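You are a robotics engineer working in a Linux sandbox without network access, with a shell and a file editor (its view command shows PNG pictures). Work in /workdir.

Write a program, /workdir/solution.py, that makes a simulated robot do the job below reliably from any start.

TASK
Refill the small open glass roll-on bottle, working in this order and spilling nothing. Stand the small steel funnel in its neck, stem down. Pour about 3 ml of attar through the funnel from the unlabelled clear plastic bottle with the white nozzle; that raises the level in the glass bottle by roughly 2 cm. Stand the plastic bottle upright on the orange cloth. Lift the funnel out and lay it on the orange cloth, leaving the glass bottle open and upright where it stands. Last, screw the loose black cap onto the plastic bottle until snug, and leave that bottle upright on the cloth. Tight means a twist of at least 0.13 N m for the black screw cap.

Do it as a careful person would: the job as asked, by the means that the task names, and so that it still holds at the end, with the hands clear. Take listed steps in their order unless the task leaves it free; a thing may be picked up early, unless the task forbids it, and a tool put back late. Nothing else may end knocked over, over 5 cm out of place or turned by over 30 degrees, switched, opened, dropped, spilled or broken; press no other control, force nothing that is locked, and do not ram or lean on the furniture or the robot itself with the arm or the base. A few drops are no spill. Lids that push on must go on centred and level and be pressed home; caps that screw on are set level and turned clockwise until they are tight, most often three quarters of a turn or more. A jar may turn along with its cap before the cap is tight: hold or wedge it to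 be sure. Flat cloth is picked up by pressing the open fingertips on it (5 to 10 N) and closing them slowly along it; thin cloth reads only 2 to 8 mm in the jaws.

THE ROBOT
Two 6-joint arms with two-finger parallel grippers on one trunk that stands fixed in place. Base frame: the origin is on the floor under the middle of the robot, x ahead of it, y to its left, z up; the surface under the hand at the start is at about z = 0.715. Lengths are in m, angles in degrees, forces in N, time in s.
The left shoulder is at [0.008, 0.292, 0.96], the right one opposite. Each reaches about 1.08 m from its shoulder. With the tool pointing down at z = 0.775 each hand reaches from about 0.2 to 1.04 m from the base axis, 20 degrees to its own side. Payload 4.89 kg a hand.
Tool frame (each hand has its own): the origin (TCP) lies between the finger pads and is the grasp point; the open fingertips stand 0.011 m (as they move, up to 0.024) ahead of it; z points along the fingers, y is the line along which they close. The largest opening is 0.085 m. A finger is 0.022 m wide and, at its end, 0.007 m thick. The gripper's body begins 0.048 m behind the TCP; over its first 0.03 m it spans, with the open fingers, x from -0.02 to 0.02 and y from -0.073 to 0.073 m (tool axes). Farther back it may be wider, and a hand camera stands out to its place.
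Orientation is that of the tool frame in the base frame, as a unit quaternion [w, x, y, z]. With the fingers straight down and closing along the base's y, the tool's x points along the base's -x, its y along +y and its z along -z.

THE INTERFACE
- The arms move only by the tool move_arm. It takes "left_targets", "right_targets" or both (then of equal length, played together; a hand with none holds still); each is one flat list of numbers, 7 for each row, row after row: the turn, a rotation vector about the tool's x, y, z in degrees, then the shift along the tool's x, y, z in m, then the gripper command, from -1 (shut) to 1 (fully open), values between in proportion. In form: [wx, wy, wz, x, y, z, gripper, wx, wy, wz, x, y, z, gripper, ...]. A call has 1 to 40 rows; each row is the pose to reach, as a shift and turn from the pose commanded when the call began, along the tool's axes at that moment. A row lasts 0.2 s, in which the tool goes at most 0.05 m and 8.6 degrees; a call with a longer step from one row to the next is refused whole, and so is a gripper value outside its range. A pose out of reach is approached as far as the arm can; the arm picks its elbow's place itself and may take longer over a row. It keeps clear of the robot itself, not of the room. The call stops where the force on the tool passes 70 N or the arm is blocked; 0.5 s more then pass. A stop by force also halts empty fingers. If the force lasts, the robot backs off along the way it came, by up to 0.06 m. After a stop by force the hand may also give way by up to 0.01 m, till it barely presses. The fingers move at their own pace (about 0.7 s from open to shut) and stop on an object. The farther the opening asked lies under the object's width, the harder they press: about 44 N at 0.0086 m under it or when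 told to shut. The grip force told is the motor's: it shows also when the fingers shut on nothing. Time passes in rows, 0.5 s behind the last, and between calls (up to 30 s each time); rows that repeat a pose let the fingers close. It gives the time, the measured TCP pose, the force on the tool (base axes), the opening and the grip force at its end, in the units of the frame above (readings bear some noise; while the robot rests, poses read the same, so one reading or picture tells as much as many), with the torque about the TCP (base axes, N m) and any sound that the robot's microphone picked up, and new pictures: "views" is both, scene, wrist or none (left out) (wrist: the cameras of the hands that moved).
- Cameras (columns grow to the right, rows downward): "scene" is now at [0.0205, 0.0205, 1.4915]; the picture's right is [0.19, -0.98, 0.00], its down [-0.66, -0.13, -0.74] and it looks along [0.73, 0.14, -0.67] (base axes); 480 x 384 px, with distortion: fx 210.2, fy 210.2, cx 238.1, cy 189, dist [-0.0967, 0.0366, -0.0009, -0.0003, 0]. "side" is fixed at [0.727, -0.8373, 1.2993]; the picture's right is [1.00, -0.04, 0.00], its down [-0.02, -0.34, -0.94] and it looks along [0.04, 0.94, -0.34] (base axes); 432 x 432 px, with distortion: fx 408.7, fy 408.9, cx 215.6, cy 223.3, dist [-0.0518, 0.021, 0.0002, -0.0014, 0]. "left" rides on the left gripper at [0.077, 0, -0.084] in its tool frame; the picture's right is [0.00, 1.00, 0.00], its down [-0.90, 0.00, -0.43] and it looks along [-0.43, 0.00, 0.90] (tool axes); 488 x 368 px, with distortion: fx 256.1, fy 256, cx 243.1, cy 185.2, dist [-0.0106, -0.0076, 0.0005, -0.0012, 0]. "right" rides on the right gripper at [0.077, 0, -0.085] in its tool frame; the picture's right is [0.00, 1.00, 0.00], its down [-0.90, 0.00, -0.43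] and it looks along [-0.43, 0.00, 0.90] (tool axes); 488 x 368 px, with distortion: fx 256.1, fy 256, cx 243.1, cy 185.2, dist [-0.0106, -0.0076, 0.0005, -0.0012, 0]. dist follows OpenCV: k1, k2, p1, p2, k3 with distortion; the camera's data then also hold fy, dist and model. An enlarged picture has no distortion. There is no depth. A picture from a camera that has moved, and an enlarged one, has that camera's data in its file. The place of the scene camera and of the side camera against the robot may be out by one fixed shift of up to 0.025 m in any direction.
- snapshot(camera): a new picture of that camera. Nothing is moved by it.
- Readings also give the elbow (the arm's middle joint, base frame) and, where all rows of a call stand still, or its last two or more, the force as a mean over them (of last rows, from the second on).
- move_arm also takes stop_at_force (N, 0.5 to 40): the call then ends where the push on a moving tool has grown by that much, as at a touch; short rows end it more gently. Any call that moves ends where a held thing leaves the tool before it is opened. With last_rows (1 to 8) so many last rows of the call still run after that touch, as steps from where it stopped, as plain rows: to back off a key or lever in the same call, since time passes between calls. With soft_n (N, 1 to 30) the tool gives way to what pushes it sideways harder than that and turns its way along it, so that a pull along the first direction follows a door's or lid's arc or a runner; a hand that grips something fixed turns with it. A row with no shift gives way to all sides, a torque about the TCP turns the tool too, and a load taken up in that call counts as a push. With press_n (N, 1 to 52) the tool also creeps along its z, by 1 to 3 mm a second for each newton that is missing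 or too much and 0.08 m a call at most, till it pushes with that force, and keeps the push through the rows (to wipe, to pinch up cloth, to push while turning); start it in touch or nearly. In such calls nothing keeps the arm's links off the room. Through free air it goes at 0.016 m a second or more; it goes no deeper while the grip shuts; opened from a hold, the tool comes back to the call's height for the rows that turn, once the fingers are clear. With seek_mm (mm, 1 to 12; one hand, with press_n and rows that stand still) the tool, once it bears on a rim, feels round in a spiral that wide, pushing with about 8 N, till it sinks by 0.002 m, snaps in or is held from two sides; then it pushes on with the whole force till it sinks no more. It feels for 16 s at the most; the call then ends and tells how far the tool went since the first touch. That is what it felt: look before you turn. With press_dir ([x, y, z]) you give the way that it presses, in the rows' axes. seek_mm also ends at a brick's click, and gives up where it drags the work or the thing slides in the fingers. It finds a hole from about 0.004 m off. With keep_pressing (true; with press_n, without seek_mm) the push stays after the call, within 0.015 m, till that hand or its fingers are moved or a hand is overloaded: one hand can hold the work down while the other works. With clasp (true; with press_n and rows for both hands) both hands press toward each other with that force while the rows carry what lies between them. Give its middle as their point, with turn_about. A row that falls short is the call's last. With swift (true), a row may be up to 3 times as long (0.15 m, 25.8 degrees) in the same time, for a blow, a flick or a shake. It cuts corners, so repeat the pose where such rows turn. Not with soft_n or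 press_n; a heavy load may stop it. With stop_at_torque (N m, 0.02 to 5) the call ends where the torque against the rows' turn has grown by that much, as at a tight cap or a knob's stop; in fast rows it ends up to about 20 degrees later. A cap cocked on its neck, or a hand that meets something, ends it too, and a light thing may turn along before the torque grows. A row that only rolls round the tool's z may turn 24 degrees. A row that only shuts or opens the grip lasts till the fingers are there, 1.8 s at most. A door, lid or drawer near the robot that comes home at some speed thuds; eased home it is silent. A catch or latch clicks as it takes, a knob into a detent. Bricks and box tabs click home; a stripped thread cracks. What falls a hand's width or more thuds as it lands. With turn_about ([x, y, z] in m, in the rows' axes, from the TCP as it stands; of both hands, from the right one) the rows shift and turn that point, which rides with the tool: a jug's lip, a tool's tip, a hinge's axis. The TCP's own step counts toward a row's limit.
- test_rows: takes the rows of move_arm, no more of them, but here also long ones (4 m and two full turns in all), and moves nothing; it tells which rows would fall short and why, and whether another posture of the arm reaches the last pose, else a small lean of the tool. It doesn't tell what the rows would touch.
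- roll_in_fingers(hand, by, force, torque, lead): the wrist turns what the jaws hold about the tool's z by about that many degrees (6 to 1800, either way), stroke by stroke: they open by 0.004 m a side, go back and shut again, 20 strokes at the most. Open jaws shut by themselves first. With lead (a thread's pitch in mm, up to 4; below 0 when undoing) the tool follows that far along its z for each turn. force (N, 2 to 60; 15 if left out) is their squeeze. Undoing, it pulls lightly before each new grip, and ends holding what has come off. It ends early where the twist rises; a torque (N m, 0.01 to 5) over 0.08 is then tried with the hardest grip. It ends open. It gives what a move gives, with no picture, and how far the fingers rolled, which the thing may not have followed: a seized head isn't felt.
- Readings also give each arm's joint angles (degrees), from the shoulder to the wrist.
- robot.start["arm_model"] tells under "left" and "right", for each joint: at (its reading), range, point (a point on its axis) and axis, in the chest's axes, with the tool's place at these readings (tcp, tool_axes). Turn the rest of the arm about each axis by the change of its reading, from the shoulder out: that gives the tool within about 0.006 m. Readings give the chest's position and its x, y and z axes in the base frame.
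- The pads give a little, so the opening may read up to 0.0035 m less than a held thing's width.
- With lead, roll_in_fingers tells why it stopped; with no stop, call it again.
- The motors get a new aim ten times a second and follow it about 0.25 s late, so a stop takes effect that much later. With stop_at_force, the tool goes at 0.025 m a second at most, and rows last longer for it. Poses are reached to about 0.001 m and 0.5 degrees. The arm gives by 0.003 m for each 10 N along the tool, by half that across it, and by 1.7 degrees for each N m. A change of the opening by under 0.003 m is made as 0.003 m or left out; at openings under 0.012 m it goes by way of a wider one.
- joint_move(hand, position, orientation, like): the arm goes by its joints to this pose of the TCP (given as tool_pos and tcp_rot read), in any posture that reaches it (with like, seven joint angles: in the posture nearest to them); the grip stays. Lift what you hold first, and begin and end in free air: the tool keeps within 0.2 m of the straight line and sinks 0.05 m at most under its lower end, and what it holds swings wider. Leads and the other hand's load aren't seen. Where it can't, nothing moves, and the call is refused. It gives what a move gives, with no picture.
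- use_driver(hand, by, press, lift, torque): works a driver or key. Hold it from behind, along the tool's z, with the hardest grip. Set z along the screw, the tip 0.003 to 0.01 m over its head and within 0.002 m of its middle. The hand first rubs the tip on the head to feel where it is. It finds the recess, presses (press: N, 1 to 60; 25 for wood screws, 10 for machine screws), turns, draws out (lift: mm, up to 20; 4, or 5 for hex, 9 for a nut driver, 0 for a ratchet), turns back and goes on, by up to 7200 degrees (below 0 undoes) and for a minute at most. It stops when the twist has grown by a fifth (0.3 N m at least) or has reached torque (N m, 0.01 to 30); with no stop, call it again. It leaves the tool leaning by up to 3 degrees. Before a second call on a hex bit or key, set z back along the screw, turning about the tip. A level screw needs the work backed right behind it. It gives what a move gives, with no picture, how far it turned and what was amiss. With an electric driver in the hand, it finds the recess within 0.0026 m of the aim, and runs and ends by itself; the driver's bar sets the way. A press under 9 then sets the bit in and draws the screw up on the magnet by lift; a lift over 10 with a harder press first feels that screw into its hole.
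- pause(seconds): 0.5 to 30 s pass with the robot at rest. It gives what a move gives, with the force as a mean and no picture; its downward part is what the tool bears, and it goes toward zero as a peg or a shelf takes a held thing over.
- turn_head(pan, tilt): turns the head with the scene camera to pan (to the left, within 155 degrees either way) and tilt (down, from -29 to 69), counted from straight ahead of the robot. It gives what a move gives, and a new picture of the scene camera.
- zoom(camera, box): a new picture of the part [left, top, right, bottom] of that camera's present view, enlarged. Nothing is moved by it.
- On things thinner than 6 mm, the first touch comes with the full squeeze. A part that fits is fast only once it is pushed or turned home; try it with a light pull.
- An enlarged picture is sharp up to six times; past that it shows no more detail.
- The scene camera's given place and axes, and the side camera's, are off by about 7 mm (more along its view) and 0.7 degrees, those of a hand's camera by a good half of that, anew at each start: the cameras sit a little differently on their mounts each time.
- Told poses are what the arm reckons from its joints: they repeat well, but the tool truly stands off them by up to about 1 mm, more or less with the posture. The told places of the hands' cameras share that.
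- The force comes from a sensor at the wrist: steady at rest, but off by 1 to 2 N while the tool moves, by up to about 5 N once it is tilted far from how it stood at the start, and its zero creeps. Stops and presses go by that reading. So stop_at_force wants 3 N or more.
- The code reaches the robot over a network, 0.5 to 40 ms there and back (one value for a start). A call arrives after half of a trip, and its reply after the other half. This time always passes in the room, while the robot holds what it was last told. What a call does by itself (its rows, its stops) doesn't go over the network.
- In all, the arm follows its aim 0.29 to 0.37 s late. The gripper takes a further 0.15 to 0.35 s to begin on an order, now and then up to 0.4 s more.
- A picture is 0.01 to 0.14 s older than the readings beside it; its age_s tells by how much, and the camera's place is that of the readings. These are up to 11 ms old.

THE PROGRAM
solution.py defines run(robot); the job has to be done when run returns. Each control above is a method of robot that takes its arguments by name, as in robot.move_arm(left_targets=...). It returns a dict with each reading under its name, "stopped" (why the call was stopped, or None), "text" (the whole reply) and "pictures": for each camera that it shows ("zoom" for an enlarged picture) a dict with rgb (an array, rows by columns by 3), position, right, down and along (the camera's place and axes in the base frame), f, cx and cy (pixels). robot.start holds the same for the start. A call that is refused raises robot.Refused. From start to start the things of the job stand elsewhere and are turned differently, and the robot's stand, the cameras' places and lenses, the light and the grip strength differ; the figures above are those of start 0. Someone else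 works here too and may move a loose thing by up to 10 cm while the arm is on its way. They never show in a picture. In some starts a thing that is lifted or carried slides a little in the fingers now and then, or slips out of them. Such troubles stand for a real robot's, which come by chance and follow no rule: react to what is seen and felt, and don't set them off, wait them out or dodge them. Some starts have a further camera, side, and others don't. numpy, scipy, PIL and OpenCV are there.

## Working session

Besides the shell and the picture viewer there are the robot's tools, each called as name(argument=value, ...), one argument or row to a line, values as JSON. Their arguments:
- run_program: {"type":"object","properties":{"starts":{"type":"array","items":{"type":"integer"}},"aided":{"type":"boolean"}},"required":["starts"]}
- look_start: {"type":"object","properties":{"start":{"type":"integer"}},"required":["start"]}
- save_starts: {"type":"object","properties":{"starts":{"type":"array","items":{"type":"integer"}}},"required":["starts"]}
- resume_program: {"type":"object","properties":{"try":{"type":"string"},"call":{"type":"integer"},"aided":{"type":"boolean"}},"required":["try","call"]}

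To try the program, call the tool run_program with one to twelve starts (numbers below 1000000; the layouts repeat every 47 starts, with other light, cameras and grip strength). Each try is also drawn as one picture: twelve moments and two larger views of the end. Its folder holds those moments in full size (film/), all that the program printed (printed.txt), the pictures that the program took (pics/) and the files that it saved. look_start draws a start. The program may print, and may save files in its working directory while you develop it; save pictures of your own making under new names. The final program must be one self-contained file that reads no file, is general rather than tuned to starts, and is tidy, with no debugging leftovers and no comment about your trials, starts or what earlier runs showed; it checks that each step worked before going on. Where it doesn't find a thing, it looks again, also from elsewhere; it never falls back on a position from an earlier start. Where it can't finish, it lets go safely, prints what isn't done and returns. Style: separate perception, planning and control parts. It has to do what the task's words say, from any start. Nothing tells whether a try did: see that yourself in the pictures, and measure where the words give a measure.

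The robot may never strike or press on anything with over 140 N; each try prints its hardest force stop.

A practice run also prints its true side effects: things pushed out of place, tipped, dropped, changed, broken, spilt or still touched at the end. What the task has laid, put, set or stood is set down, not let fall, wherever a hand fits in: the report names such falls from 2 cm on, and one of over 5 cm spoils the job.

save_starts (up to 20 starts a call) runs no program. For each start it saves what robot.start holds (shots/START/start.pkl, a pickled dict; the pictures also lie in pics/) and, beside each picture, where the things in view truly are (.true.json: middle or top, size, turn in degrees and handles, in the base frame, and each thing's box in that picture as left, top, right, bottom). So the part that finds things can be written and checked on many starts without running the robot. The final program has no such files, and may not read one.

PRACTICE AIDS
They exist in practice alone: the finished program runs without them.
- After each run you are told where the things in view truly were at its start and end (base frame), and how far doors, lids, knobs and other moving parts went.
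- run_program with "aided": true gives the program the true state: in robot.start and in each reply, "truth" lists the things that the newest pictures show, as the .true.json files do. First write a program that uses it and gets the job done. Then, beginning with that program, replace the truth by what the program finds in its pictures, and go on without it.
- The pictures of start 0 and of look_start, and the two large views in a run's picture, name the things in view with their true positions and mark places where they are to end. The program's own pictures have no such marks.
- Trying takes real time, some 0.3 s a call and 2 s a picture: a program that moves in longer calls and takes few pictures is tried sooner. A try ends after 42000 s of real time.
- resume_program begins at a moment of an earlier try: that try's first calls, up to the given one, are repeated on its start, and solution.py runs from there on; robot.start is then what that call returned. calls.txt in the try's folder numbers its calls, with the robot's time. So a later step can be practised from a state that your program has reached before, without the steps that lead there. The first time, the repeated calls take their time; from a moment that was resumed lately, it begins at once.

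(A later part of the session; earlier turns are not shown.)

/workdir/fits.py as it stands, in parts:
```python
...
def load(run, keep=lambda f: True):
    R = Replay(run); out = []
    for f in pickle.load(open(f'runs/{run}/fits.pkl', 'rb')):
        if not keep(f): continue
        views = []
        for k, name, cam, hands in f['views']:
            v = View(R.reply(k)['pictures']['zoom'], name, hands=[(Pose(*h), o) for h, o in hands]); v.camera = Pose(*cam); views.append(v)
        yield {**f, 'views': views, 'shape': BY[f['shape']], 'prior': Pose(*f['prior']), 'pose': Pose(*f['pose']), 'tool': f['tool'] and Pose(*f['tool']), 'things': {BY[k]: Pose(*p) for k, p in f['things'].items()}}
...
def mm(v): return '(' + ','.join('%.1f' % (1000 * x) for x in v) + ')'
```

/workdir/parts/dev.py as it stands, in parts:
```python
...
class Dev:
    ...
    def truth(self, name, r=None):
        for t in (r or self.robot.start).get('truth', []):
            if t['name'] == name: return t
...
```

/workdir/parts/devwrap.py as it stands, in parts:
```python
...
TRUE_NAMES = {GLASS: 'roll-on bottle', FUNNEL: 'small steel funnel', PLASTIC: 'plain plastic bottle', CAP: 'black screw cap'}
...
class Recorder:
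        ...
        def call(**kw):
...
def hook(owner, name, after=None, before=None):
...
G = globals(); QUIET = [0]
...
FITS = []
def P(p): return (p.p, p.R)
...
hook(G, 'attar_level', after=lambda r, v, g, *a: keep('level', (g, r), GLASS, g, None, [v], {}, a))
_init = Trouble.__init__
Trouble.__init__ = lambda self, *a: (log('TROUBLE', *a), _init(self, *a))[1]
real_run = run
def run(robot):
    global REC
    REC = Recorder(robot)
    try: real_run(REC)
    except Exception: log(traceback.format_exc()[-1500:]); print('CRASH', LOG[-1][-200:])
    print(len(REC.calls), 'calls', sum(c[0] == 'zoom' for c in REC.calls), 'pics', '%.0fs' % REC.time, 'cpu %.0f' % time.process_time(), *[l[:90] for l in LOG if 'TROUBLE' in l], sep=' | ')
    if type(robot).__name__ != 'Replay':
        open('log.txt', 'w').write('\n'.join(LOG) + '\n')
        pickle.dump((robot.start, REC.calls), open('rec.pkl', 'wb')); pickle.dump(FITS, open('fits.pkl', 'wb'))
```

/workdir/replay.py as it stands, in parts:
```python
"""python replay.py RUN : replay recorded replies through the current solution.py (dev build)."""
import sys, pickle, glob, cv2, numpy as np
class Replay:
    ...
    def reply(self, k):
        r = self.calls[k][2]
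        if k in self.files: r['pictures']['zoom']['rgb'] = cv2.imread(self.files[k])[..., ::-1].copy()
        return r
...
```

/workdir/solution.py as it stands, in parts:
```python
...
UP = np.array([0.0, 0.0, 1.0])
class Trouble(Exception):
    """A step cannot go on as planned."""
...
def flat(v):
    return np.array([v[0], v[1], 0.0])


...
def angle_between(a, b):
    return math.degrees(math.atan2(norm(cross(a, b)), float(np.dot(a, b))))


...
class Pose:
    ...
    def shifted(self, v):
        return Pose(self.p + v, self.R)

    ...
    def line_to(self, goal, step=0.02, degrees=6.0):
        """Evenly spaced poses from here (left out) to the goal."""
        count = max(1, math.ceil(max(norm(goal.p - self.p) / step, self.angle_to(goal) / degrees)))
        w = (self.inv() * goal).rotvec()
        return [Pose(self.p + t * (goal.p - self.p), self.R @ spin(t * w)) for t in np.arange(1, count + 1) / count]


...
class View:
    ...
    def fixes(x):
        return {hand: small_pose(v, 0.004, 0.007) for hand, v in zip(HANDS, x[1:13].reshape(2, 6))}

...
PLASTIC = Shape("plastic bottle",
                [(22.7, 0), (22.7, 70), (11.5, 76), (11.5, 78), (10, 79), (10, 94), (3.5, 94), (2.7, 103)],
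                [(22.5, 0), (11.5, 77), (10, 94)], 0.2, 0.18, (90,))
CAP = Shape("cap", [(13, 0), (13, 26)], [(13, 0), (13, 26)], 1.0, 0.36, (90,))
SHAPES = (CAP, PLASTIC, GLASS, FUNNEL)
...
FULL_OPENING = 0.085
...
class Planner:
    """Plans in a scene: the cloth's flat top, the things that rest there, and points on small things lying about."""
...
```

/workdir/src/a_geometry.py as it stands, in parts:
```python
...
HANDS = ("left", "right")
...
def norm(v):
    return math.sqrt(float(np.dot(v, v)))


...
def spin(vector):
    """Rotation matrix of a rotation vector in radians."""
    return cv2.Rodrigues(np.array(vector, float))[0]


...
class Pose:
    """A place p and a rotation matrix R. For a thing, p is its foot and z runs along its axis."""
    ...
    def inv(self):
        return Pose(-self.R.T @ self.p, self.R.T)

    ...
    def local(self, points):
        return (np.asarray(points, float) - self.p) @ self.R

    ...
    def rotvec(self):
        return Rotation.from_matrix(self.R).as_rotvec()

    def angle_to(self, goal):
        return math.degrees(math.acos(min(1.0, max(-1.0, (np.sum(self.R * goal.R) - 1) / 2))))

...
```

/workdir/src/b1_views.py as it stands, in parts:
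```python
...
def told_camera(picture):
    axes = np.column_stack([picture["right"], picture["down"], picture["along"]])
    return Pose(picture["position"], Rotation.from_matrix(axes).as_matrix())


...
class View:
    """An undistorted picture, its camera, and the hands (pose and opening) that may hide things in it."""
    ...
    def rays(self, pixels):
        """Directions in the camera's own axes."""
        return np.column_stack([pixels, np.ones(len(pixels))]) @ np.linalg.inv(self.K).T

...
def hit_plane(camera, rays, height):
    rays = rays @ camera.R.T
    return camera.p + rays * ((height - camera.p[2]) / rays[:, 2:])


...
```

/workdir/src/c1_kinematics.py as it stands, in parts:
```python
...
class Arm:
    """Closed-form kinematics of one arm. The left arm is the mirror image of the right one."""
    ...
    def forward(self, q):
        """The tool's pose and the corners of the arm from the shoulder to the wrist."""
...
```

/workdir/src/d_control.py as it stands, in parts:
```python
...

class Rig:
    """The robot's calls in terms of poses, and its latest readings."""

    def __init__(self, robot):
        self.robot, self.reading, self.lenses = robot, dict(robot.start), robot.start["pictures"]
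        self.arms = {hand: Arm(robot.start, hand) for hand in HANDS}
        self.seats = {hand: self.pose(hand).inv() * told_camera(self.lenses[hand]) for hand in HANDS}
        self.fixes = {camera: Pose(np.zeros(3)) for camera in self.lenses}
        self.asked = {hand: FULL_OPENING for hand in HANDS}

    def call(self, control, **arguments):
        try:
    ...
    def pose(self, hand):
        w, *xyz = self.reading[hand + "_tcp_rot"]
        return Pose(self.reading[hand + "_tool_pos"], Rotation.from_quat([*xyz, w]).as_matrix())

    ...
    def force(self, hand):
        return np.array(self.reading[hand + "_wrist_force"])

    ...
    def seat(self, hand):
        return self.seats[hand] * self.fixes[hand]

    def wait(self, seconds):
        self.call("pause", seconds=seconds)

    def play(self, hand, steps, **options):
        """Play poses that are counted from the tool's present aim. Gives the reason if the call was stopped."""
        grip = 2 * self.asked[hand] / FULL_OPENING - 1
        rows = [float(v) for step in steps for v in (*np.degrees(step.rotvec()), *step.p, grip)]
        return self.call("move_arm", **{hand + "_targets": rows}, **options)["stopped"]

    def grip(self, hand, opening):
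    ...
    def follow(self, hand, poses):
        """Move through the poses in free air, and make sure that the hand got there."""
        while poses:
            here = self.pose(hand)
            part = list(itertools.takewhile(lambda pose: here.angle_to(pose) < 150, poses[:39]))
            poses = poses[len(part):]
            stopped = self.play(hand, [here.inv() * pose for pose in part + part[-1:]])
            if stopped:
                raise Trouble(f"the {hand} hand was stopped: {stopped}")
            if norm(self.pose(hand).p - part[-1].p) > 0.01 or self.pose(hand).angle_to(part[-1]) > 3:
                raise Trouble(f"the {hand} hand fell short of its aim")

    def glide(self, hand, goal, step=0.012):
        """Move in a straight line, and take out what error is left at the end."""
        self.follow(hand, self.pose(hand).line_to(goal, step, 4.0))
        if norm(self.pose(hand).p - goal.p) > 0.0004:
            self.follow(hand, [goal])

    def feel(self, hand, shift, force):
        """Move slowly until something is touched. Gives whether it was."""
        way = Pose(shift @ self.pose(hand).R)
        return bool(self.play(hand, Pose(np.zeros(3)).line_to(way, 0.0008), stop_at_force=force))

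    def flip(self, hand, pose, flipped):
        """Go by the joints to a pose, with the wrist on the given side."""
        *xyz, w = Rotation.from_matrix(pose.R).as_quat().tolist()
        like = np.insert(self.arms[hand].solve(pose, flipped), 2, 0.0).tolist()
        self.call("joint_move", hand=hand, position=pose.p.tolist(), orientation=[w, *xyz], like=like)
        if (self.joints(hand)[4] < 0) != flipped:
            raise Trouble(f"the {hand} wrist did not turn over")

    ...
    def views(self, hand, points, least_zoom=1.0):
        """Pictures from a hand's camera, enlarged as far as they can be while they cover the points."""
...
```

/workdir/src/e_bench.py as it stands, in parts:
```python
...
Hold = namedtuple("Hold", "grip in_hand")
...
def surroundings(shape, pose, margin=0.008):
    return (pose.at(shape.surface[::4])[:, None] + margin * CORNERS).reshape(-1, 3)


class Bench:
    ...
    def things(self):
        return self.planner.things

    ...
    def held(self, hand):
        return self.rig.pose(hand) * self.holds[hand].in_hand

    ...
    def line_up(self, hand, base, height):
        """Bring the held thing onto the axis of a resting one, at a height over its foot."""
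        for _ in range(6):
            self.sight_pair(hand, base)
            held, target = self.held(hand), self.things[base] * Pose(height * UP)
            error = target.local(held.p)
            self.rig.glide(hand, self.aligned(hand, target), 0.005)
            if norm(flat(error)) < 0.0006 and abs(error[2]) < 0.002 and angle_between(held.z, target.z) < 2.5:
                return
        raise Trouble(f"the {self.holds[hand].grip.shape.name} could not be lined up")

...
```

View /workdir/v/m.png

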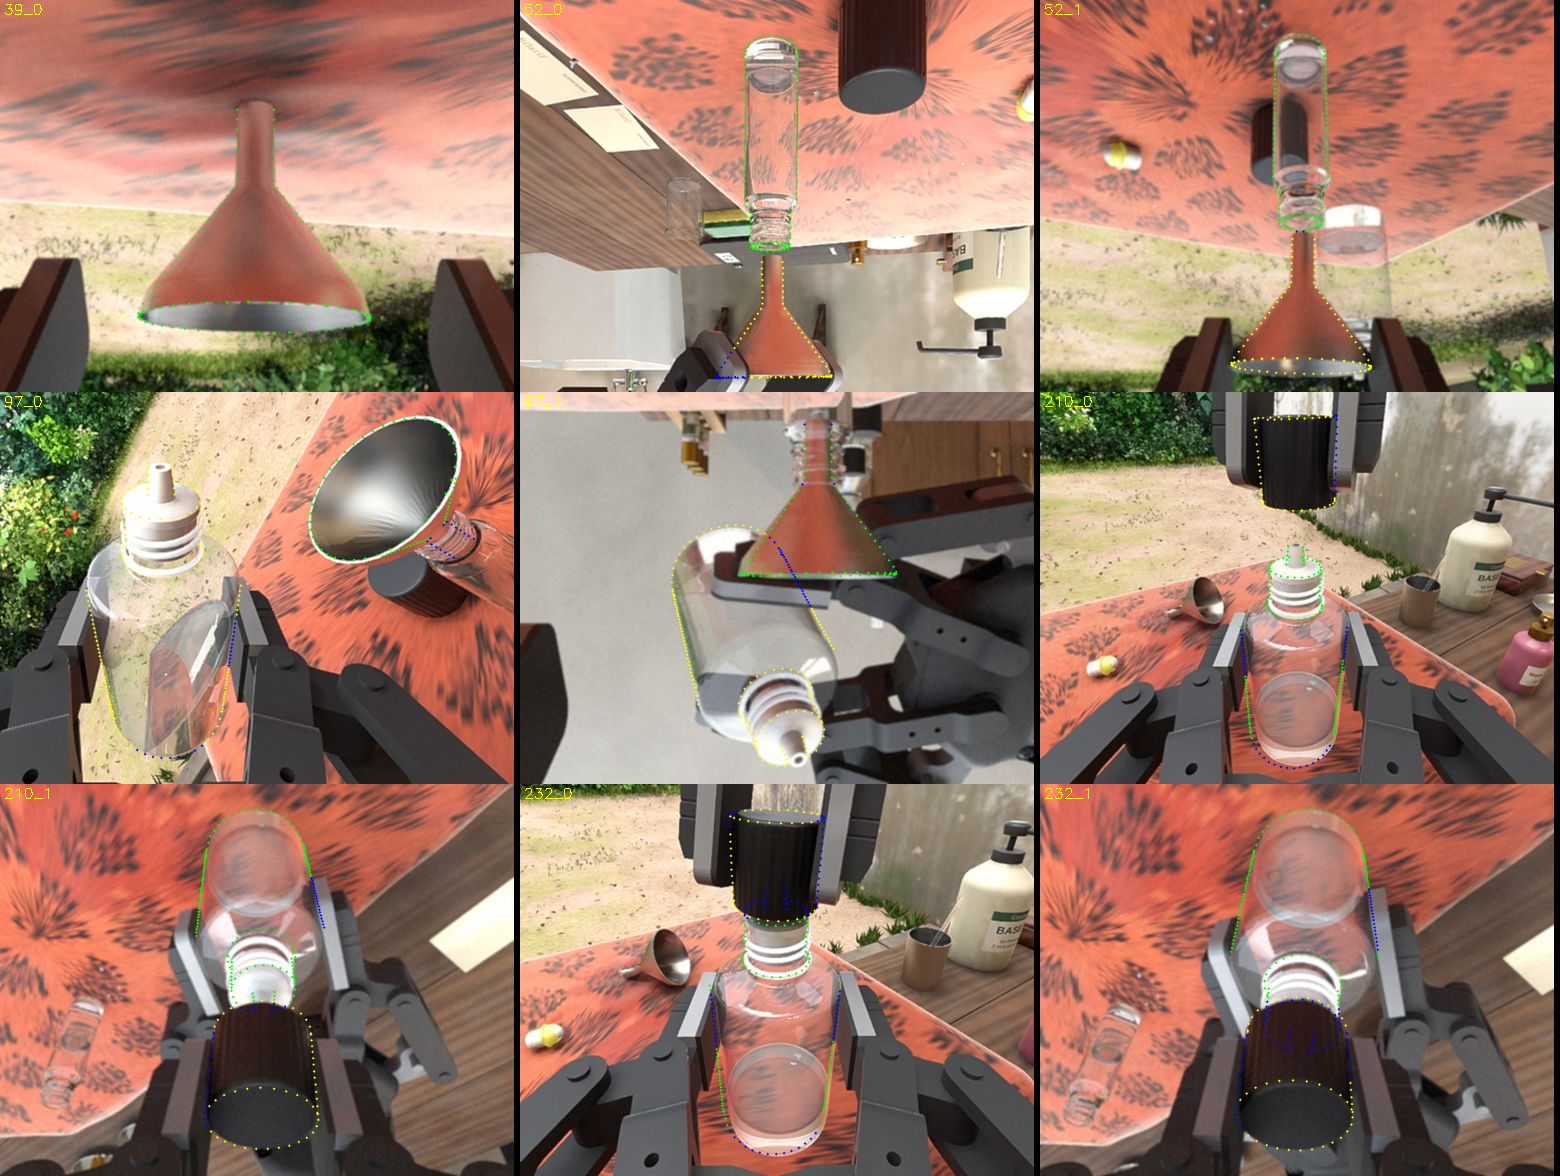

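```bash
cd /workdir && cat > t8.py <<'E'
from fits import *
start,calls=pickle.load(open(f'runs/{sys.argv[1]}/rec.pkl','rb'))
def po(r,h):
    w,*x=r[h+'_tcp_rot']; return Pose(r[h+'_tool_pos'],Rotation.from_quat([*x,w]).as_matrix())
last=start
for k,(n,kw,r) in enumerate(calls):
    if n=='move_arm' and int(sys.argv[2])<=k<int(sys.argv[3]):
        h='left' if 'left_targets' in kw else 'right'; row=np.array(kw[h+'_targets'][-7:])
        want=po(last,h)*Pose(row[3:6],spin(np.radians(row[:3]))); got=po(r,h)
        print(k+1,h[0],len(kw[h+'_targets'])//7,'step',mm(want.p-po(last,h).p),'%.1f'%norm(row[:3]),'err',mm(got.p-want.p),'%.2f'%got.angle_to(want),r[h+'_wrist_force'],r[h+'_moment'])
    if 'left_tool_pos' in r: last=r
E
python t8.py 018_start7 30 72; python t8.py 018_start7 208 246; grep -c . runs/018_start7/calls.txt; python - <<'E'
import pickle
s,c=pickle.load(open('/workdir/runs/018_start7/rec.pkl','rb'))
print(c[66][2]['text'][-600:]); print(c[66][1].keys()); print(c[47][2]['text']); print(c[47][2]['pictures'])
E
```

```text
31 r 4 step (0.0,0.0,0.0) 0.0 err (0.9,0.0,0.1) 0.00 [-1.0, 0.1, 0.9] [-0.09, -0.09, -0.1]
32 r 23 step (114.2,76.4,-101.6) 74.5 err (-0.3,-0.6,-0.2) 0.32 [-2.5, -1.1, 0.5] [0.06, -0.19, 0.03]
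34 r 4 step (8.9,2.9,-32.3) 1.6 err (-0.1,0.4,-0.2) 0.57 [-2.0, -0.7, 0.6] [0.02, -0.14, 0.01]
35 r 2 step (0.1,-0.4,0.2) 0.6 err (-0.1,0.5,-0.2) 0.38 [-2.2, -0.8, 0.5] [0.04, -0.16, 0.0]
37 r 4 step (10.8,2.3,-33.1) 0.6 err (0.4,-1.4,0.3) 0.21 [-2.1, -0.8, 0.6] [0.03, -0.15, 0.01]
38 r 2 step (-0.4,1.4,-0.3) 0.2 err (0.5,0.7,0.2) 0.33 [-2.3, -1.5, 0.8] [0.09, -0.16, 0.06]
40 r 2 step (-0.9,-1.0,-0.7) 0.4 err (-0.2,0.3,-0.1) 0.30 [-2.2, -0.9, 0.6] [0.04, -0.16, 0.0]
41 r 4 step (0.0,0.0,0.0) 0.0 err (-0.1,0.1,0.0) 0.00 [-2.3, -0.7, 0.7] [0.02, -0.15, -0.02]
42 r 6 step (-0.0,0.0,25.0) 0.0 err (0.1,-0.0,0.4) 0.00 [-2.2, -1.4, 0.2] [0.11, -0.19, 0.05]
43 r 2 step (-0.1,0.0,-0.4) 0.0 err (0.1,-0.0,0.2) 0.00 [-2.5, -1.7, 0.0] [0.15, -0.24, 0.07]
45 r 16 step (-118.6,95.5,54.3) 15.0 err (-0.6,-0.6,-0.9) 0.34 [-1.9, -0.2, 0.9] [-0.07, -0.12, -0.09]
46 l 38 step (262.8,-237.9,-185.7) 114.2 err (-0.8,0.6,-1.7) 0.36 [0.4, 0.5, -2.9] [-0.44, 0.1, -0.06]
49 r 3 step (-1.7,-1.2,-9.3) 1.2 err (-0.3,0.1,0.2) 0.36 [-2.2, -0.7, 1.1] [-0.02, -0.12, -0.07]
50 r 2 step (0.3,-0.1,-0.2) 0.4 err (0.4,-0.2,0.1) 0.42 [-1.9, -0.5, 0.7] [-0.03, -0.14, -0.09]
53 r 2 step (-1.8,-0.8,-0.6) 1.3 err (-0.3,-0.5,-0.2) 0.44 [-1.9, -0.4, 1.1] [-0.05, -0.1, -0.08]
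54 r 2 step (0.3,0.5,0.2) 0.4 err (-0.3,0.8,-0.2) 0.22 [-1.5, 0.0, 0.7] [-0.07, -0.09, -0.11]
57 r 2 step (0.8,-0.0,0.3) 0.6 err (0.2,0.1,-0.4) 0.36 [-1.8, -0.8, 0.5] [0.01, -0.14, -0.05]
58 r 2 step (-0.2,-0.1,0.4) 0.4 err (0.3,0.1,0.7) 0.32 [-1.9, -0.9, 0.5] [0.03, -0.15, -0.05]
61 r 2 step (-0.2,-0.2,-0.7) 0.5 err (-0.0,-0.7,-0.4) 0.16 [-2.1, -0.4, 0.8] [-0.04, -0.13, -0.09]
62 r 2 step (0.0,0.7,0.4) 0.2 err (0.1,0.2,-0.4) 0.16 [-2.5, -0.3, 0.5] [-0.03, -0.21, -0.13]
65 r 2 step (-0.3,-1.1,0.2) 1.6 err (0.1,0.0,0.7) 0.10 [-2.0, -0.7, 0.6] [0.0, -0.15, -0.07]
66 r 2 step (-0.1,-0.0,-0.7) 0.1 err (0.1,0.1,-0.2) 0.10 [-1.6, -0.9, 0.8] [0.0, -0.1, -0.03]
67 r 25 step (-0.0,0.3,-19.5) 0.0 err (-0.2,-0.8,0.8) 0.00 [-2.1, -0.6, 1.9] [-0.04, -0.11, -0.07]
68 r 4 step (0.0,0.0,0.0) 0.0 err (0.0,0.0,0.0) 0.00 [-1.8, -0.5, 1.1] [-0.05, -0.1, -0.07]
69 r 7 step (-18.6,-10.5,66.7) 0.0 err (-0.1,1.1,-0.7) 0.00 [-1.7, -0.3, 0.2] [-0.02, -0.15, -0.11]
70 r 2 step (0.1,-1.1,0.7) 0.0 err (-0.3,-0.1,0.5) 0.00 [-1.7, -0.5, 0.7] [-0.02, -0.12, -0.09]
211 r 4 step (-3.7,1.2,-9.7) 4.3 err (0.1,0.8,0.3) 0.47 [0.1, 1.2, 0.7] [-0.19, -0.06, 0.02]
212 r 2 step (-0.1,-0.8,-0.3) 0.5 err (0.0,-0.6,0.2) 0.15 [0.0, 0.7, 0.6] [-0.11, -0.06, -0.01]
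215 r 2 step (0.2,-0.3,0.3) 2.6 err (0.1,-0.2,0.6) 0.32 [-0.1, 0.9, 0.3] [-0.14, -0.06, -0.01]
216 r 2 step (-0.1,0.2,-0.6) 0.3 err (0.2,-0.3,-0.6) 0.35 [-0.2, 0.4, 0.7] [-0.08, -0.08, -0.02]
219 r 2 step (-0.3,0.7,1.0) 1.9 err (-0.6,0.2,0.1) 0.23 [0.1, 0.4, 0.2] [-0.07, -0.02, -0.01]
220 r 2 step (0.6,-0.2,-0.1) 0.2 err (0.2,0.3,0.2) 0.23 [-0.2, 0.4, 0.3] [-0.07, -0.07, -0.01]
221 r 4 step (-0.3,0.0,-11.2) 0.2 err (0.3,-0.3,0.3) 0.29 [0.2, 0.9, 0.6] [-0.16, -0.02, 0.02]
222 r 2 step (-0.3,0.3,-0.3) 0.3 err (0.2,-0.0,-0.8) 0.27 [-0.2, 0.9, 0.9] [-0.17, -0.08, 0.01]
225 r 2 step (-0.5,0.0,3.4) 0.8 err (-0.6,0.2,-0.2) 0.54 [0.1, 0.7, 0.5] [-0.11, -0.03, -0.02]
226 r 2 step (0.6,-0.2,0.2) 0.5 err (0.2,-0.1,-0.1) 0.21 [-0.4, 0.4, 0.1] [-0.07, -0.08, -0.05]
229 r 2 step (-2.4,1.9,-0.3) 0.9 err (-0.3,0.4,0.5) 0.09 [0.4, 0.3, 0.4] [-0.04, 0.01, 0.0]
230 r 2 step (0.3,-0.4,-0.5) 0.1 err (0.6,0.2,-0.4) 0.09 [0.0, 1.0, 0.4] [-0.16, -0.04, 0.0]
233 r 2 step (-0.7,0.2,0.3) 0.9 err (-0.2,-0.1,0.7) 0.42 [-0.5, 0.5, 0.2] [-0.08, -0.1, -0.03]
234 r 2 step (0.2,0.1,-0.7) 0.4 err (-0.2,-0.1,-0.1) 0.40 [-0.4, 0.6, 0.2] [-0.1, -0.08, -0.02]
237 r 2 step (1.1,-0.8,1.5) 1.4 err (-0.1,-0.4,-0.2) 0.07 [0.0, 1.0, 0.4] [-0.16, -0.04, -0.01]
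238 r 2 step (0.1,0.4,0.2) 0.1 err (-0.0,-0.4,-0.2) 0.07 [0.1, 0.6, 0.4] [-0.1, -0.02, -0.01]
241 r 2 step (-0.8,2.1,-1.5) 0.2 err (-0.1,0.0,0.6) 0.22 [-0.2, 0.3, 0.2] [-0.06, -0.07, -0.03]
242 r 2 step (0.1,-0.0,-0.6) 0.2 err (-0.1,0.0,0.5) 0.22 [0.0, 0.5, 0.7] [-0.09, -0.05, -0.02]
245 r 2 step (1.6,0.1,0.8) 1.5 err (0.1,0.1,-0.8) 0.54 [-0.2, 0.6, 0.2] [-0.11, -0.07, -0.02]
246 r 2 step (-0.1,-0.1,0.8) 0.5 err (0.2,0.1,0.4) 0.24 [-0.4, 0.3, 0.4] [-0.07, -0.1, -0.03]
246
.237, 0.887, 0.104]
right_wrist_force: [-2.1, -0.6, 1.9]
right_moment: [-0.04, -0.11, -0.07]
right_opening: 0.0407
right_grip_force: 21.6
right_joint angles: [21.1, 43.2, 0.0, 83.5, 173.1, 83.5, -6.0]
right_elbow: [0.3289, -0.3092, 1.2698]
right joints allow a turn about the tool's z of: [180.0, -170.0]
chest position: [0.0001, -0.0001, 0.96]
chest axes: [[1.0, 0.0, 0.0], [0.0, 1.0, 0.0], [0.0, 0.0, 1.0]]
head pan, tilt: [-5.9, 45.6]
stopped in row 25 (right hand): the force on the tool changed by as much as was asked; the commanded pose now lies on the row's line, as far along as the tool got
dict_keys(['right_targets', 'stop_at_force'])
1.54 times; it has an f, cx and cy of its own
{'zoom': {'position': array([ 0.6982, -0.0177,  0.9757]), 'right': array([-0.4971,  0.8676, -0.0061]), 'down': array([0.2825, 0.1684, 0.9444]), 'along': array([ 0.8204,  0.4677, -0.3288]), 'f': 394.9, 'cx': 243.3, 'cy': 259.9, 'age_s': 0.03}}
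```

```bash
cd /workdir && cat > t9.py <<'E'
from fits import *
start,calls=pickle.load(open(f'runs/{sys.argv[1]}/rec.pkl','rb'))
def po(r,h):
    w,*x=r[h+'_tcp_rot']; return Pose(r[h+'_tool_pos'],Rotation.from_quat([*x,w]).as_matrix())
last=start; seat={h:po(start,h).inv()*told_camera(start['pictures'][h]) for h in HANDS}; cmd={h:po(start,h) for h in HANDS}
for k,(n,kw,r) in enumerate(calls):
    if n=='move_arm':
        h='left' if 'left_targets' in kw else 'right'; row=np.array(kw[h+'_targets'][-7:])
        cmd[h]=cmd[h]*Pose(row[3:6],spin(np.radians(row[:3])))
    if 'left_tool_pos' in r: last=r
    if n=='zoom' and kw['camera']=='right' and 20<k<66:
        h='right'; T=told_camera(r['pictures']['zoom'])*seat[h].inv(); M=po(last,h)
        F=Arm(start,h).forward(np.delete(last[h+'_joint angles'],2))[0]
        print(k+1,'cam-meas',mm(T.p-M.p),'%.2f'%T.angle_to(M),'cam-cmd',mm(T.p-cmd[h].p),'%.2f'%T.angle_to(cmd[h]),'fk-meas',mm(F.p-M.p),'%.2f'%F.angle_to(M))
E
python t9.py 018_start7
```

```text
22 cam-meas (-0.1,-0.7,-0.4) 0.04 cam-cmd (0.2,-0.3,-0.3) 0.16 fk-meas (-0.2,-0.3,0.3) 0.06
24 cam-meas (0.1,-0.6,-0.9) 0.10 cam-cmd (-0.1,-0.5,-0.6) 0.11 fk-meas (0.3,-0.5,-0.0) 0.11
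25 cam-meas (0.1,-0.6,-0.9) 0.10 cam-cmd (-0.1,-0.5,-0.6) 0.11 fk-meas (0.3,-0.5,-0.0) 0.11
27 cam-meas (-0.2,0.9,-0.1) 0.09 cam-cmd (-0.5,0.7,-0.1) 0.20 fk-meas (0.4,-0.5,-0.6) 0.12
28 cam-meas (-0.2,0.9,-0.1) 0.09 cam-cmd (-0.5,0.7,-0.1) 0.20 fk-meas (0.4,-0.5,-0.6) 0.12
29 cam-meas (-0.2,0.9,-0.1) 0.09 cam-cmd (-0.5,0.7,-0.1) 0.20 fk-meas (0.4,-0.5,-0.6) 0.12
30 cam-meas (-0.2,0.9,-0.1) 0.09 cam-cmd (-0.5,0.7,-0.1) 0.20 fk-meas (0.4,-0.5,-0.6) 0.12
33 cam-meas (0.1,-0.1,-0.9) 0.06 cam-cmd (0.2,-0.3,-0.8) 0.31 fk-meas (0.3,0.5,-0.1) 0.10
36 cam-meas (0.1,-0.4,-0.9) 0.07 cam-cmd (-0.1,0.3,-1.2) 0.05 fk-meas (0.1,-0.4,-0.9) 0.10
39 cam-meas (-0.1,-0.2,-1.0) 0.10 cam-cmd (0.7,-0.2,-0.7) 0.24 fk-meas (0.1,-0.4,-0.7) 0.14
44 cam-meas (-0.1,-0.4,-1.0) 0.07 cam-cmd (0.6,0.0,-0.2) 0.28 fk-meas (0.3,-0.1,0.2) 0.03
48 cam-meas (0.2,-0.6,-0.9) 0.05 cam-cmd (0.5,-0.5,-0.9) 0.18 fk-meas (0.2,-0.6,-0.1) 0.08
52 cam-meas (0.2,-0.6,-0.7) 0.09 cam-cmd (0.6,-0.6,-0.4) 0.25 fk-meas (0.4,-0.2,-0.4) 0.03
56 cam-meas (0.4,-0.4,-0.9) 0.11 cam-cmd (0.1,-0.1,-0.9) 0.33 fk-meas (-0.3,0.6,-0.4) 0.12
60 cam-meas (0.1,-0.8,-0.8) 0.05 cam-cmd (0.4,-0.2,-0.6) 0.26 fk-meas (-0.0,0.1,0.4) 0.07
64 cam-meas (0.1,-0.5,-0.8) 0.04 cam-cmd (0.4,-0.5,-1.2) 0.11 fk-meas (0.0,-0.1,-0.4) 0.05
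```

```bash
cd /workdir && cat >> t9.py <<'E'
R=Replay(sys.argv[1]); cmd={h:po(start,h) for h in HANDS}; V=[]
for k,(n,kw,r) in enumerate(calls):
    if n=='move_arm':
        h='left' if 'left_targets' in kw else 'right'; row=np.array(kw[h+'_targets'][-7:])
        cmd[h]=cmd[h]*Pose(row[3:6],spin(np.radians(row[:3])))
    if n=='zoom' and kw['camera']=='right' and 46<k<66:
        v=View(R.reply(k)['pictures']['zoom'],'right'); V.append((v,cmd['right']*seat['right']))
sift=cv2.SIFT_create(); F=[sift.detectAndCompute(cv2.cvtColor(v.rgb.astype(np.uint8),cv2.COLOR_RGB2GRAY),None) for v,_ in V]
for i in range(1,len(V)-1):
    j=i+1; ms=[m for m,n in cv2.BFMatcher().knnMatch(F[i][1],F[j][1],2) if m.distance<0.6*n.distance]
    a=np.array([F[i][0][m.queryIdx].pt for m in ms]); b=np.array([F[j][0][m.trainIdx].pt for m in ms])
    ra,rb=V[i][0].rays(a),V[j][0].rays(b); on=(a[:,1]<170)
    for tag,ca,cb in (('told',V[i][0].told,V[j][0].told),('cmd',V[i][1],V[j][1])):
        pa=hit_plane(ca,ra[on],0.845); d=cb.local(pa); d=d[:,:2]/d[:,2:]-rb[on,:2]
        print(i,tag,on.sum(),'cloth misfit deg',np.degrees(np.median(d,0)).round(2),end='   ')
    print()
E
python t9.py 018_start7 | tail -3
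```

```text
1 told 173 cloth misfit deg [ 0.01 -0.02]   1 cmd 173 cloth misfit deg [-0.01 -0.19]   
2 told 174 cloth misfit deg [0.03 0.04]   2 cmd 174 cloth misfit deg [ 0.16 -0.1 ]   
3 told 196 cloth misfit deg [-0.03 -0.01]   3 cmd 196 cloth misfit deg [-0.28 -0.1 ]   
```

```bash
cd /workdir && cat > t8.py <<'E'
from fits import *
start,calls=pickle.load(open(f'runs/{sys.argv[1]}/rec.pkl','rb'))
def po(r,h):
    w,*x=r[h+'_tcp_rot']; return Pose(r[h+'_tool_pos'],Rotation.from_quat([*x,w]).as_matrix())
cmd={h:po(start,h) for h in HANDS}
for k,(n,kw,r) in enumerate(calls):
    if n=='joint_move':
        w,*x=kw['orientation']; cmd[kw['hand']]=Pose(kw['position'],Rotation.from_quat([*x,w]).as_matrix())
    if n=='move_arm':
        h='left' if 'left_targets' in kw else 'right'; row=np.array(kw[h+'_targets'][-7:])
        cmd[h]=cmd[h]*Pose(row[3:6],spin(np.radians(row[:3]))); got=po(r,h)
        if r['stopped']: cmd[h]=got
        if int(sys.argv[2])<=k<int(sys.argv[3]): print(k+1,h[0],len(kw[h+'_targets'])//7,'%.1f %.1f'%(1000*norm(row[3:6]),norm(row[:3])),mm(got.p-cmd[h].p),np.degrees(Pose(got.p,got.R@cmd[h].R.T).rotvec()).round(2),end=' | ')
E
python t8.py 018_start7 0 66; echo; echo; python t8.py 018_start7 98 150
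```

```text
2 r 17 238.4 10.0 (0.3,0.0,-0.4) [-0.02  0.24  0.23] | 3 l 11 121.4 10.0 (-0.2,0.1,0.3) [ 0.13  0.24 -0.22] | 4 l 25 363.2 34.5 (0.3,0.1,-0.0) [-0.08  0.13  0.11] | 9 l 14 186.0 14.9 (0.3,-0.1,-0.0) [ 0.08 -0.08 -0.04] | 12 l 24 162.1 78.1 (-0.2,-0.1,0.0) [ 0.03 -0.25  0.21] | 17 l 24 359.2 57.2 (-0.2,0.2,0.6) [-0.18 -0.24 -0.04] | 18 r 23 340.0 34.6 (0.2,0.4,0.1) [-0.1   0.11  0.09] | 23 r 14 185.9 15.1 (-0.2,0.1,0.3) [-0.08 -0.13  0.08] | 26 r 24 162.0 77.9 (-0.3,-0.2,0.1) [0.21 0.05 0.12] | 31 r 4 0.0 0.0 (0.6,-0.2,0.2) [0.21 0.05 0.12] | 32 r 23 170.9 74.5 (0.0,-0.2,0.2) [ 0.08  0.24 -0.09] | 34 r 4 33.6 1.6 (-0.1,0.2,-0.1) [-0.22 -0.07  0.29] | 35 r 2 0.4 0.6 (-0.2,0.6,-0.2) [ 0.07 -0.    0.06] | 37 r 4 34.9 0.6 (0.2,-0.7,0.1) [ 0.06  0.09 -0.13] | 38 r 2 1.5 0.2 (0.7,-0.0,0.2) [0.07 0.18 0.18] | 40 r 2 1.5 0.4 (0.5,0.3,0.1) [-0.16  0.16 -0.01] | 41 r 4 0.0 0.0 (0.4,0.4,0.1) [-0.16  0.16 -0.01] | 42 r 6 25.0 0.0 (0.6,0.4,0.5) [-0.16  0.16 -0.01] | 43 r 2 0.4 0.0 (0.7,0.4,0.7) [-0.16  0.16 -0.01] | 45 r 16 161.6 15.0 (0.3,0.0,-0.1) [-0.07 -0.17  0.04] | 46 l 38 400.2 114.2 (-0.2,0.1,0.6) [-0.15  0.11  0.04] | 49 r 3 9.6 1.2 (0.0,0.2,0.2) [-0.13  0.18  0.05] | 50 r 2 0.4 0.4 (0.4,0.0,0.4) [ 0.23 -0.04  0.06] | 53 r 2 2.0 1.3 (0.1,-0.5,0.2) [-0.19 -0.18  0.1 ] | 54 r 2 0.6 0.4 (-0.2,0.3,-0.0) [-0.11 -0.35  0.23] | 57 r 2 0.9 0.6 (-0.0,0.4,-0.4) [-0.09 -0.02  0.08] | 58 r 2 0.4 0.4 (0.2,0.5,0.3) [ 0.07  0.24 -0.04] | 61 r 2 0.8 0.5 (0.2,-0.2,-0.1) [-0.03  0.12  0.01] | 62 r 2 0.8 0.2 (0.2,-0.0,-0.4) [-0.12  0.    0.06] | 65 r 2 1.2 1.6 (0.4,0.0,0.3) [-0.05  0.02  0.14] | 66 r 2 0.7 0.1 (0.5,0.2,0.1) [0.01 0.03 0.21] | 

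99 l 8 10.4 30.5 (0.0,-0.0,0.2) [-0.07  0.16 -0.03] | 100 l 2 1.2 2.1 (0.2,-0.5,0.4) [0.09 0.3  0.28] | 102 l 2 0.9 1.9 (0.4,0.3,-0.4) [0.   0.08 0.11] | 104 l 2 2.1 2.0 (0.7,0.3,-0.6) [-0.05 -0.07 -0.07] | 106 l 2 1.3 2.0 (0.1,-0.1,-0.1) [-0.03 -0.16  0.37] | 108 l 2 0.7 2.0 (-0.1,0.2,0.0) [ 0.13  0.17 -0.14] | 110 l 2 1.1 2.1 (-0.3,0.5,-0.0) [-0.08  0.09 -0.15] | 112 l 2 1.4 2.2 (0.3,0.1,-0.2) [-0.26 -0.05 -0.18] | 114 l 2 1.8 2.1 (0.2,0.2,-0.3) [ 0.11 -0.11 -0.27] | 116 l 2 2.1 1.6 (0.2,0.1,0.3) [ 0.06 -0.02  0.09] | 118 l 2 1.5 2.1 (0.4,-0.2,0.1) [-0.2   0.05 -0.12] | 120 l 2 2.1 2.3 (-0.3,0.4,-0.1) [-0.01  0.26 -0.02] | 122 l 2 2.5 1.9 (-0.1,-0.2,-0.4) [-0.29 -0.15  0.12] | 124 l 2 0.8 0.5 (0.3,0.2,-0.0) [ 0.07 -0.12  0.16] | 126 l 2 0.7 0.4 (0.6,-0.0,0.4) [ 0.03 -0.07 -0.  ] | 128 l 2 0.6 0.2 (0.8,-0.3,-0.2) [-0.12  0.   -0.28] | 130 l 2 0.7 0.3 (-0.1,-0.5,-0.1) [-0.19  0.07  0.04] | 132 l 2 0.8 0.3 (0.1,-0.9,0.0) [-0.31  0.12  0.17] | 134 l 2 0.5 0.2 (0.6,0.1,-0.2) [ 0.12  0.14 -0.09] | 136 l 2 1.1 0.5 (-0.1,0.2,-0.3) [-0.02  0.22 -0.37] | 138 l 2 0.7 0.3 (0.1,-0.1,-0.6) [-0.14  0.27 -0.24] | 140 l 2 0.4 0.2 (0.2,-0.4,0.2) [-0.26  0.32 -0.1 ] | 142 l 2 0.8 0.2 (0.5,-0.8,-0.4) [ 0.15 -0.18  0.18] | 144 l 2 0.8 0.7 (-0.3,-0.1,-0.2) [ 0.07 -0.15 -0.17] | 146 l 7 14.2 28.9 (0.2,-0.0,-0.1) [ 0.07  0.2  -0.05] | 149 l 19 32.1 85.0 (0.0,-0.3,0.1) [ 0.16 -0.13 -0.09] | 150 r 32 469.6 99.0 (-1.8,1.2,-0.6) [-0.13 -0.24 -0.24] | 
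```

```bash
cd /workdir
python - <<'E'
p='src/d_control.py'; s=open(p).read()
s=s.replace('''        self.asked = {hand: FULL_OPENING for hand in HANDS}
''','''        self.asked = {hand: FULL_OPENING for hand in HANDS}
        self.aims = {hand: self.pose(hand) for hand in HANDS}
''')
s=s.replace('''        return self.call("move_arm", **{hand + "_targets": rows}, **options)["stopped"]
''','''        stopped = self.call("move_arm", **{hand + "_targets": rows}, **options)["stopped"]
        self.aims[hand] = self.pose(hand) if stopped else reconciled(self.aims[hand] * steps[-1], self.pose(hand))
        return stopped
''')
s=s.replace('''class Rig:''','''def reconciled(aim, reached):
    """The aim, drawn toward the pose that was reached: a little within the arm's scatter, fully beyond it."""
    error = aim.inv() * reached
    shift, angle = (v * max(0.2, 1 - scatter / (norm(v) + 1e-9))
                    for v, scatter in ((error.p, 0.0006), (error.rotvec(), 0.005)))
    return aim * Pose(shift, spin(angle))


class Rig:''')
s=s.replace('''            here = self.pose(hand)
            part''','''            here = self.aims[hand]
            part''')
s=s.replace('''        """Move in a straight line, and take out what error is left at the end."""
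        self.follow(hand, self.pose(hand).line_to(goal, step, 4.0))
        if norm(self.pose(hand).p - goal.p) > 0.0004:
            self.follow(hand, [goal])
''','''        self.follow(hand, self.aims[hand].line_to(goal, step, 4.0))
''')
s=s.replace('''like=like)
''','''like=like)
        self.aims[hand] = reconciled(pose, self.pose(hand))
''')
open(p,'w').write(s)
p='src/e_bench.py'; s=open(p).read()
s=s.replace("if norm(flat(error)) < 0.0006 and abs(error[2]) < 0.002 and angle_between(held.z, target.z) < 2.5:","if norm(flat(error)) < 0.0015 and abs(error[2]) < 0.003 and angle_between(held.z, target.z) < 3:")
open(p,'w').write(s)
p='parts/devwrap.py'; s=open(p).read()
s=s.replace("_init = Trouble.__init__",'''STATES = {}; JOB = [None]; RESUME = None; experiment = None
GRIPS = {k: v for k, v in G.items() if isinstance(v, Grip)}
def snapshot():
    j = JOB[0]
    if j is None or j.planner is None: return
    p, r = j.planner, j.rig
    STATES[len(REC.calls)] = dict(planner=(p.middle, p.half, {k.name: P(v) for k, v in p.things.items()}, p.litter), fixes={k: P(v) for k, v in r.fixes.items()}, seats={k: P(v) for k, v in r.seats.items()},
        aims={k: P(v) for k, v in r.aims.items()}, asked=dict(r.asked), holds={h: ([k for k, g in GRIPS.items() if g is v.grip][0], P(v.in_hand)) for h, v in j.holds.items()},
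        flags={k: v for k, v in vars(j).items() if k not in ('rig', 'planner', 'holds') and isinstance(v, (int, float, bool, type(None), np.floating))},
        lenses={c: {**{k: v for k, v in l.items() if k != 'rgb'}, 'shape': l['rgb'].shape} for c, l in r.lenses.items()})
def lenses_back(j, robot):
    if RESUME: robot.start = {**robot.start, 'pictures': {c: {**l, 'rgb': np.zeros(l['shape'], np.uint8)} for c, l in RESUME['lenses'].items()}}
def restore(_, j, robot):
    JOB[0] = j
    if not RESUME: return
    S, r, by = RESUME, j.rig, {s.name: s for s in SHAPES}
    m, h, th, li = S['planner']; j.planner = Planner(m, h, {by[k]: Pose(*v) for k, v in th.items()}, li)
    for k in ('fixes', 'seats', 'aims'): setattr(r, k, {a: Pose(*b) for a, b in S[k].items()})
    r.asked = S['asked']; j.holds = {h: Hold(GRIPS[g], Pose(*p)) for h, (g, p) in S['holds'].items()}; vars(j).update(S['flags'])
    if experiment: j.run = lambda: experiment(j)
hook(Job, '__init__', before=lenses_back, after=restore)
hook(Rig, 'call', before=lambda *a, **k: snapshot())
_init = Trouble.__init__''').replace("    try: real_run(REC)\n","    try: real_run(REC)\n").replace("    print(len(REC.calls), 'calls'","    snapshot()\n    print(len(REC.calls), 'calls'").replace("pickle.dump(FITS, open('fits.pkl', 'wb'))","pickle.dump(FITS, open('fits.pkl', 'wb')); pickle.dump(STATES, open('states.pkl', 'wb'))")
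open(p,'w').write(s)
p='replay.py'; s=open(p).read()
s+="    if len(sys.argv) > 2: pickle.dump(solution.STATES, open(f'runs/{sys.argv[1]}/states.pkl', 'wb'))\n"
open(p,'w').write(s)
E
cat > build.sh <<'E'
#!/bin/bash
# ./build.sh = dev build (logging wrapper); ./build.sh final = the real thing; ./build.sh resume RUN CALL [script.py]
cd /workdir; cat src/*.py > solution.py; [ "$1" = final ] || cat parts/devwrap.py >> solution.py
if [ "$1" = resume ]; then
python - "$2" "$3" >> solution.py <<'P'
import pickle,sys,base64
S=pickle.load(open(f'runs/{sys.argv[1]}/states.pkl','rb'))[int(sys.argv[2])]
print('import base64\nRESUME = pickle.loads(base64.b64decode(%r))'%base64.b64encode(pickle.dumps(S)))
P
[ -n "$4" ] && cat "$4" >> solution.py
fi
python -c "import solution" && wc -l solution.py
E
git init -q . 2>/dev/null; printf 'runs/\nshots/\nv/\npics/\nstart0/\n*.pkl\n__pycache__/\n' > .gitignore
cp src/e_bench.py /tmp/e_bench.py; sed -i 's/< 0.0015 and abs(error\[2\]) < 0.003 and angle_between(held.z, target.z) < 3:/< 0.0006 and abs(error[2]) < 0.002 and angle_between(held.z, target.z) < 2.5:/' src/e_bench.py; cp src/d_control.py /tmp/d_control.py
sed -i 's/self.follow(hand, self.aims\[hand\].line_to(goal, step, 4.0))/&; norm(self.pose(hand).p - goal.p) > 0.0004 and self.follow(hand, [goal])/' src/d_control.py
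./build.sh; python replay.py 018_start7 save | tail -3 | cut -c1-100; cp /tmp/e_bench.py /tmp/d_control.py src/
cat > x1.py <<'E'
def experiment(job):
    rig = job.rig; hand, holder = 'right', 'left'
    def show(tag):
        rig.wait(0.5)
        rig.views(holder, surroundings(CAP, job.held(hand), 0.015))
        c, b = (REC.truth[TRUE_NAMES[s]][1] for s in (CAP, PLASTIC))
        print(tag, 'cap-bottle', mm(np.array(c['centre']) - b['centre'] + [0, 0, 0.046 - 0.013]), 'tilt', c['tilt'], b['tilt'], 'tool', mm(rig.pose(hand).p), rig.force(hand), rig.force(holder))
    show('start')
    home = rig.aims[hand]
    for off in ((0, 0), (0.002, 0), (0, -0.003)):
        rig.glide(hand, home.shifted([*off, 0]))
        print(rig.feel(hand, -0.022 * UP, 4.0)); show(f'felt {off}')
        rig.play(hand, [Pose(np.zeros(3))] * 3, press_n=10, press_dir=(-UP @ rig.pose(hand).R).tolist(), seek_mm=4)
        print(rig.reading['text'].split('\n')[-1], rig.reading['time']); show('sought')
        rig.feel(hand, 0.025 * UP, 15.0); show('up')
E
./build.sh resume 018_start7 246 x1.py
```

```text
1709 solution.py
    raise Trouble(f"the {self.holds[hand].grip.shape.name} could not be lined up")
solution.Trouble: the cap could not be lined up

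1726 solution.py
```

resume_program(
  try="018_start7",
  call=246,
  aided=true,
)

```text
start 7: the program ran to its end; ended at 437 s after 32 calls; force stops 0; side effects: musk bottle is still touched; musk bottle/cap is still touched; picture: runs/019_start7/film.png
truly, at the start (base frame, m): small steel funnel middle [0.927, -0.054, 0.865], turned -47.0 degrees; roll-on bottle middle [0.805, 0.044, 0.878], turned -84.0 degrees; cloth-covered stand middle [0.871, 0.013, 0.78], turned -90.0 degrees; plain plastic bottle middle [0.911, 0.144, 0.891], turned -1.0 degrees; orange cloth top [0.875, 0.005, 0.845], turned -90.0 degrees
truly, at the end (base frame, m): small steel funnel middle [0.93, -0.06, 0.857], turned 162.0 degrees; roll-on bottle middle [0.805, 0.044, 0.878], turned -84.0 degrees; cloth-covered stand middle [0.871, 0.013, 0.78], turned -90.0 degrees; plain plastic bottle middle [0.8, -0.091, 0.891], turned -15.0 degrees; orange cloth top [0.875, 0.005, 0.845], turned -90.0 degrees; black screw cap middle [0.8, -0.091, 0.967], turned 25.0 degrees; white nozzle middle [0.8, -0.091, 0.937], turned -15.0 degrees; roller plug middle [0.895, -0.001, 0.851], turned 136.0 degrees; tester card middle [0.57, -0.14, 0.715], turned -86.0 degrees; atomiser button middle [0.79, -0.39, 0.813], slid to -0.0 (shut 0.0, open 0.006); tester card middle [0.58, -0.24, 0.715], turned -95.0 degrees; syringe plunger middle [0.634, 0.154, 0.724], slid to -0.0 (shut 0.0, open 0.058); rose water atomiser middle [0.79, -0.39, 0.758], turned -90.0 degrees; syringe middle [0.635, 0.172, 0.724], turned -96.0 degrees; steel tumbler middle [0.94, -0.39, 0.75], turned -90.0 degrees; glass stirring rod middle [0.94, -0.405, 0.775], turned -90.0 degrees
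truly, parts that move: atomiser button slides from 0 (shut) to 6 (open) mm: -0 at the start, -0 to -0 on the way, -0 at the end; syringe plunger slides from 0 (shut) to 58 (open) mm: -0 at the start, -0 to -0 on the way, -0 at the end; oil pump slides from 0 (shut) to 13 (open) mm: -0 at the start, -0 to -0 on the way, -0 at the end
start cap-bottle (1.0,0.0,100.0) tilt 1 0 tool (802.1,-90.7,973.2) [-0.4  0.4  0. ] [ 0.8  0.5 -2.5]
True
felt (0, 0) cap-bottle (1.0,0.0,95.0) tilt 1 0 tool (802.0,-90.7,968.2) [-0.1  0.3  0.8] [ 0.7  0.4 -2.5]
stopped in row 3 (right hand): it sank and bears again, or is held from two sides; the commanded pose is now the measured one 372.8
sought cap-bottle (0.0,0.0,84.0) tilt 0 0 tool (800.5,-91.4,957.9) [0.4 1.3 0.8] [ 0.9 -0.3 -1.7]
up cap-bottle (0.0,0.0,109.0) tilt 0 0 tool (800.6,-91.3,982.6) [-0.3  0.5 -0.1] [ 0.9  0.7 -1.7]
True
felt (0.002, 0) cap-bottle (4.0,0.0,95.0) tilt 0 0 tool (804.4,-91.5,968.0) [-0.1  0.5  0.7] [ 0.7  0.5 -1.9]
stopped in row 3 (right hand): it sank and bears again, or is held from two sides; the commanded pose is now the measured one 403.0
sought cap-bottle (0.0,0.0,84.0) tilt 0 0 tool (800.1,-90.7,957.6) [-0.3  0.6  0.8] [ 0.5 -0.2 -2. ]
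up cap-bottle (0.0,0.0,109.0) tilt 0 0 tool (800.1,-90.6,982.3) [-0.2  0.4 -0.1] [ 0.4  0.4 -1.9]
True
felt (0, -0.003) cap-bottle (2.0,-3.0,95.0) tilt 1 0 tool (801.3,-93.8,968.0) [0.  0.7 0.7] [ 0.3  0.4 -2.1]
stopped in row 3 (right hand): it sank and bears again, or is held from two sides; the commanded pose is now the measured one 427.5
sought cap-bottle (0.0,0.0,84.0) tilt 0 0 tool (799.7,-91.2,957.5) [0.1 1.  1. ] [ 1.   0.5 -1.6]
up cap-bottle (0.0,0.0,109.0) tilt 0 0 tool (799.5,-91.1,982.0) [-0.3  0.5 -0.1] [ 1.   1.  -1.1]
32 | calls | 10 | pics | 437s | cpu 1
```

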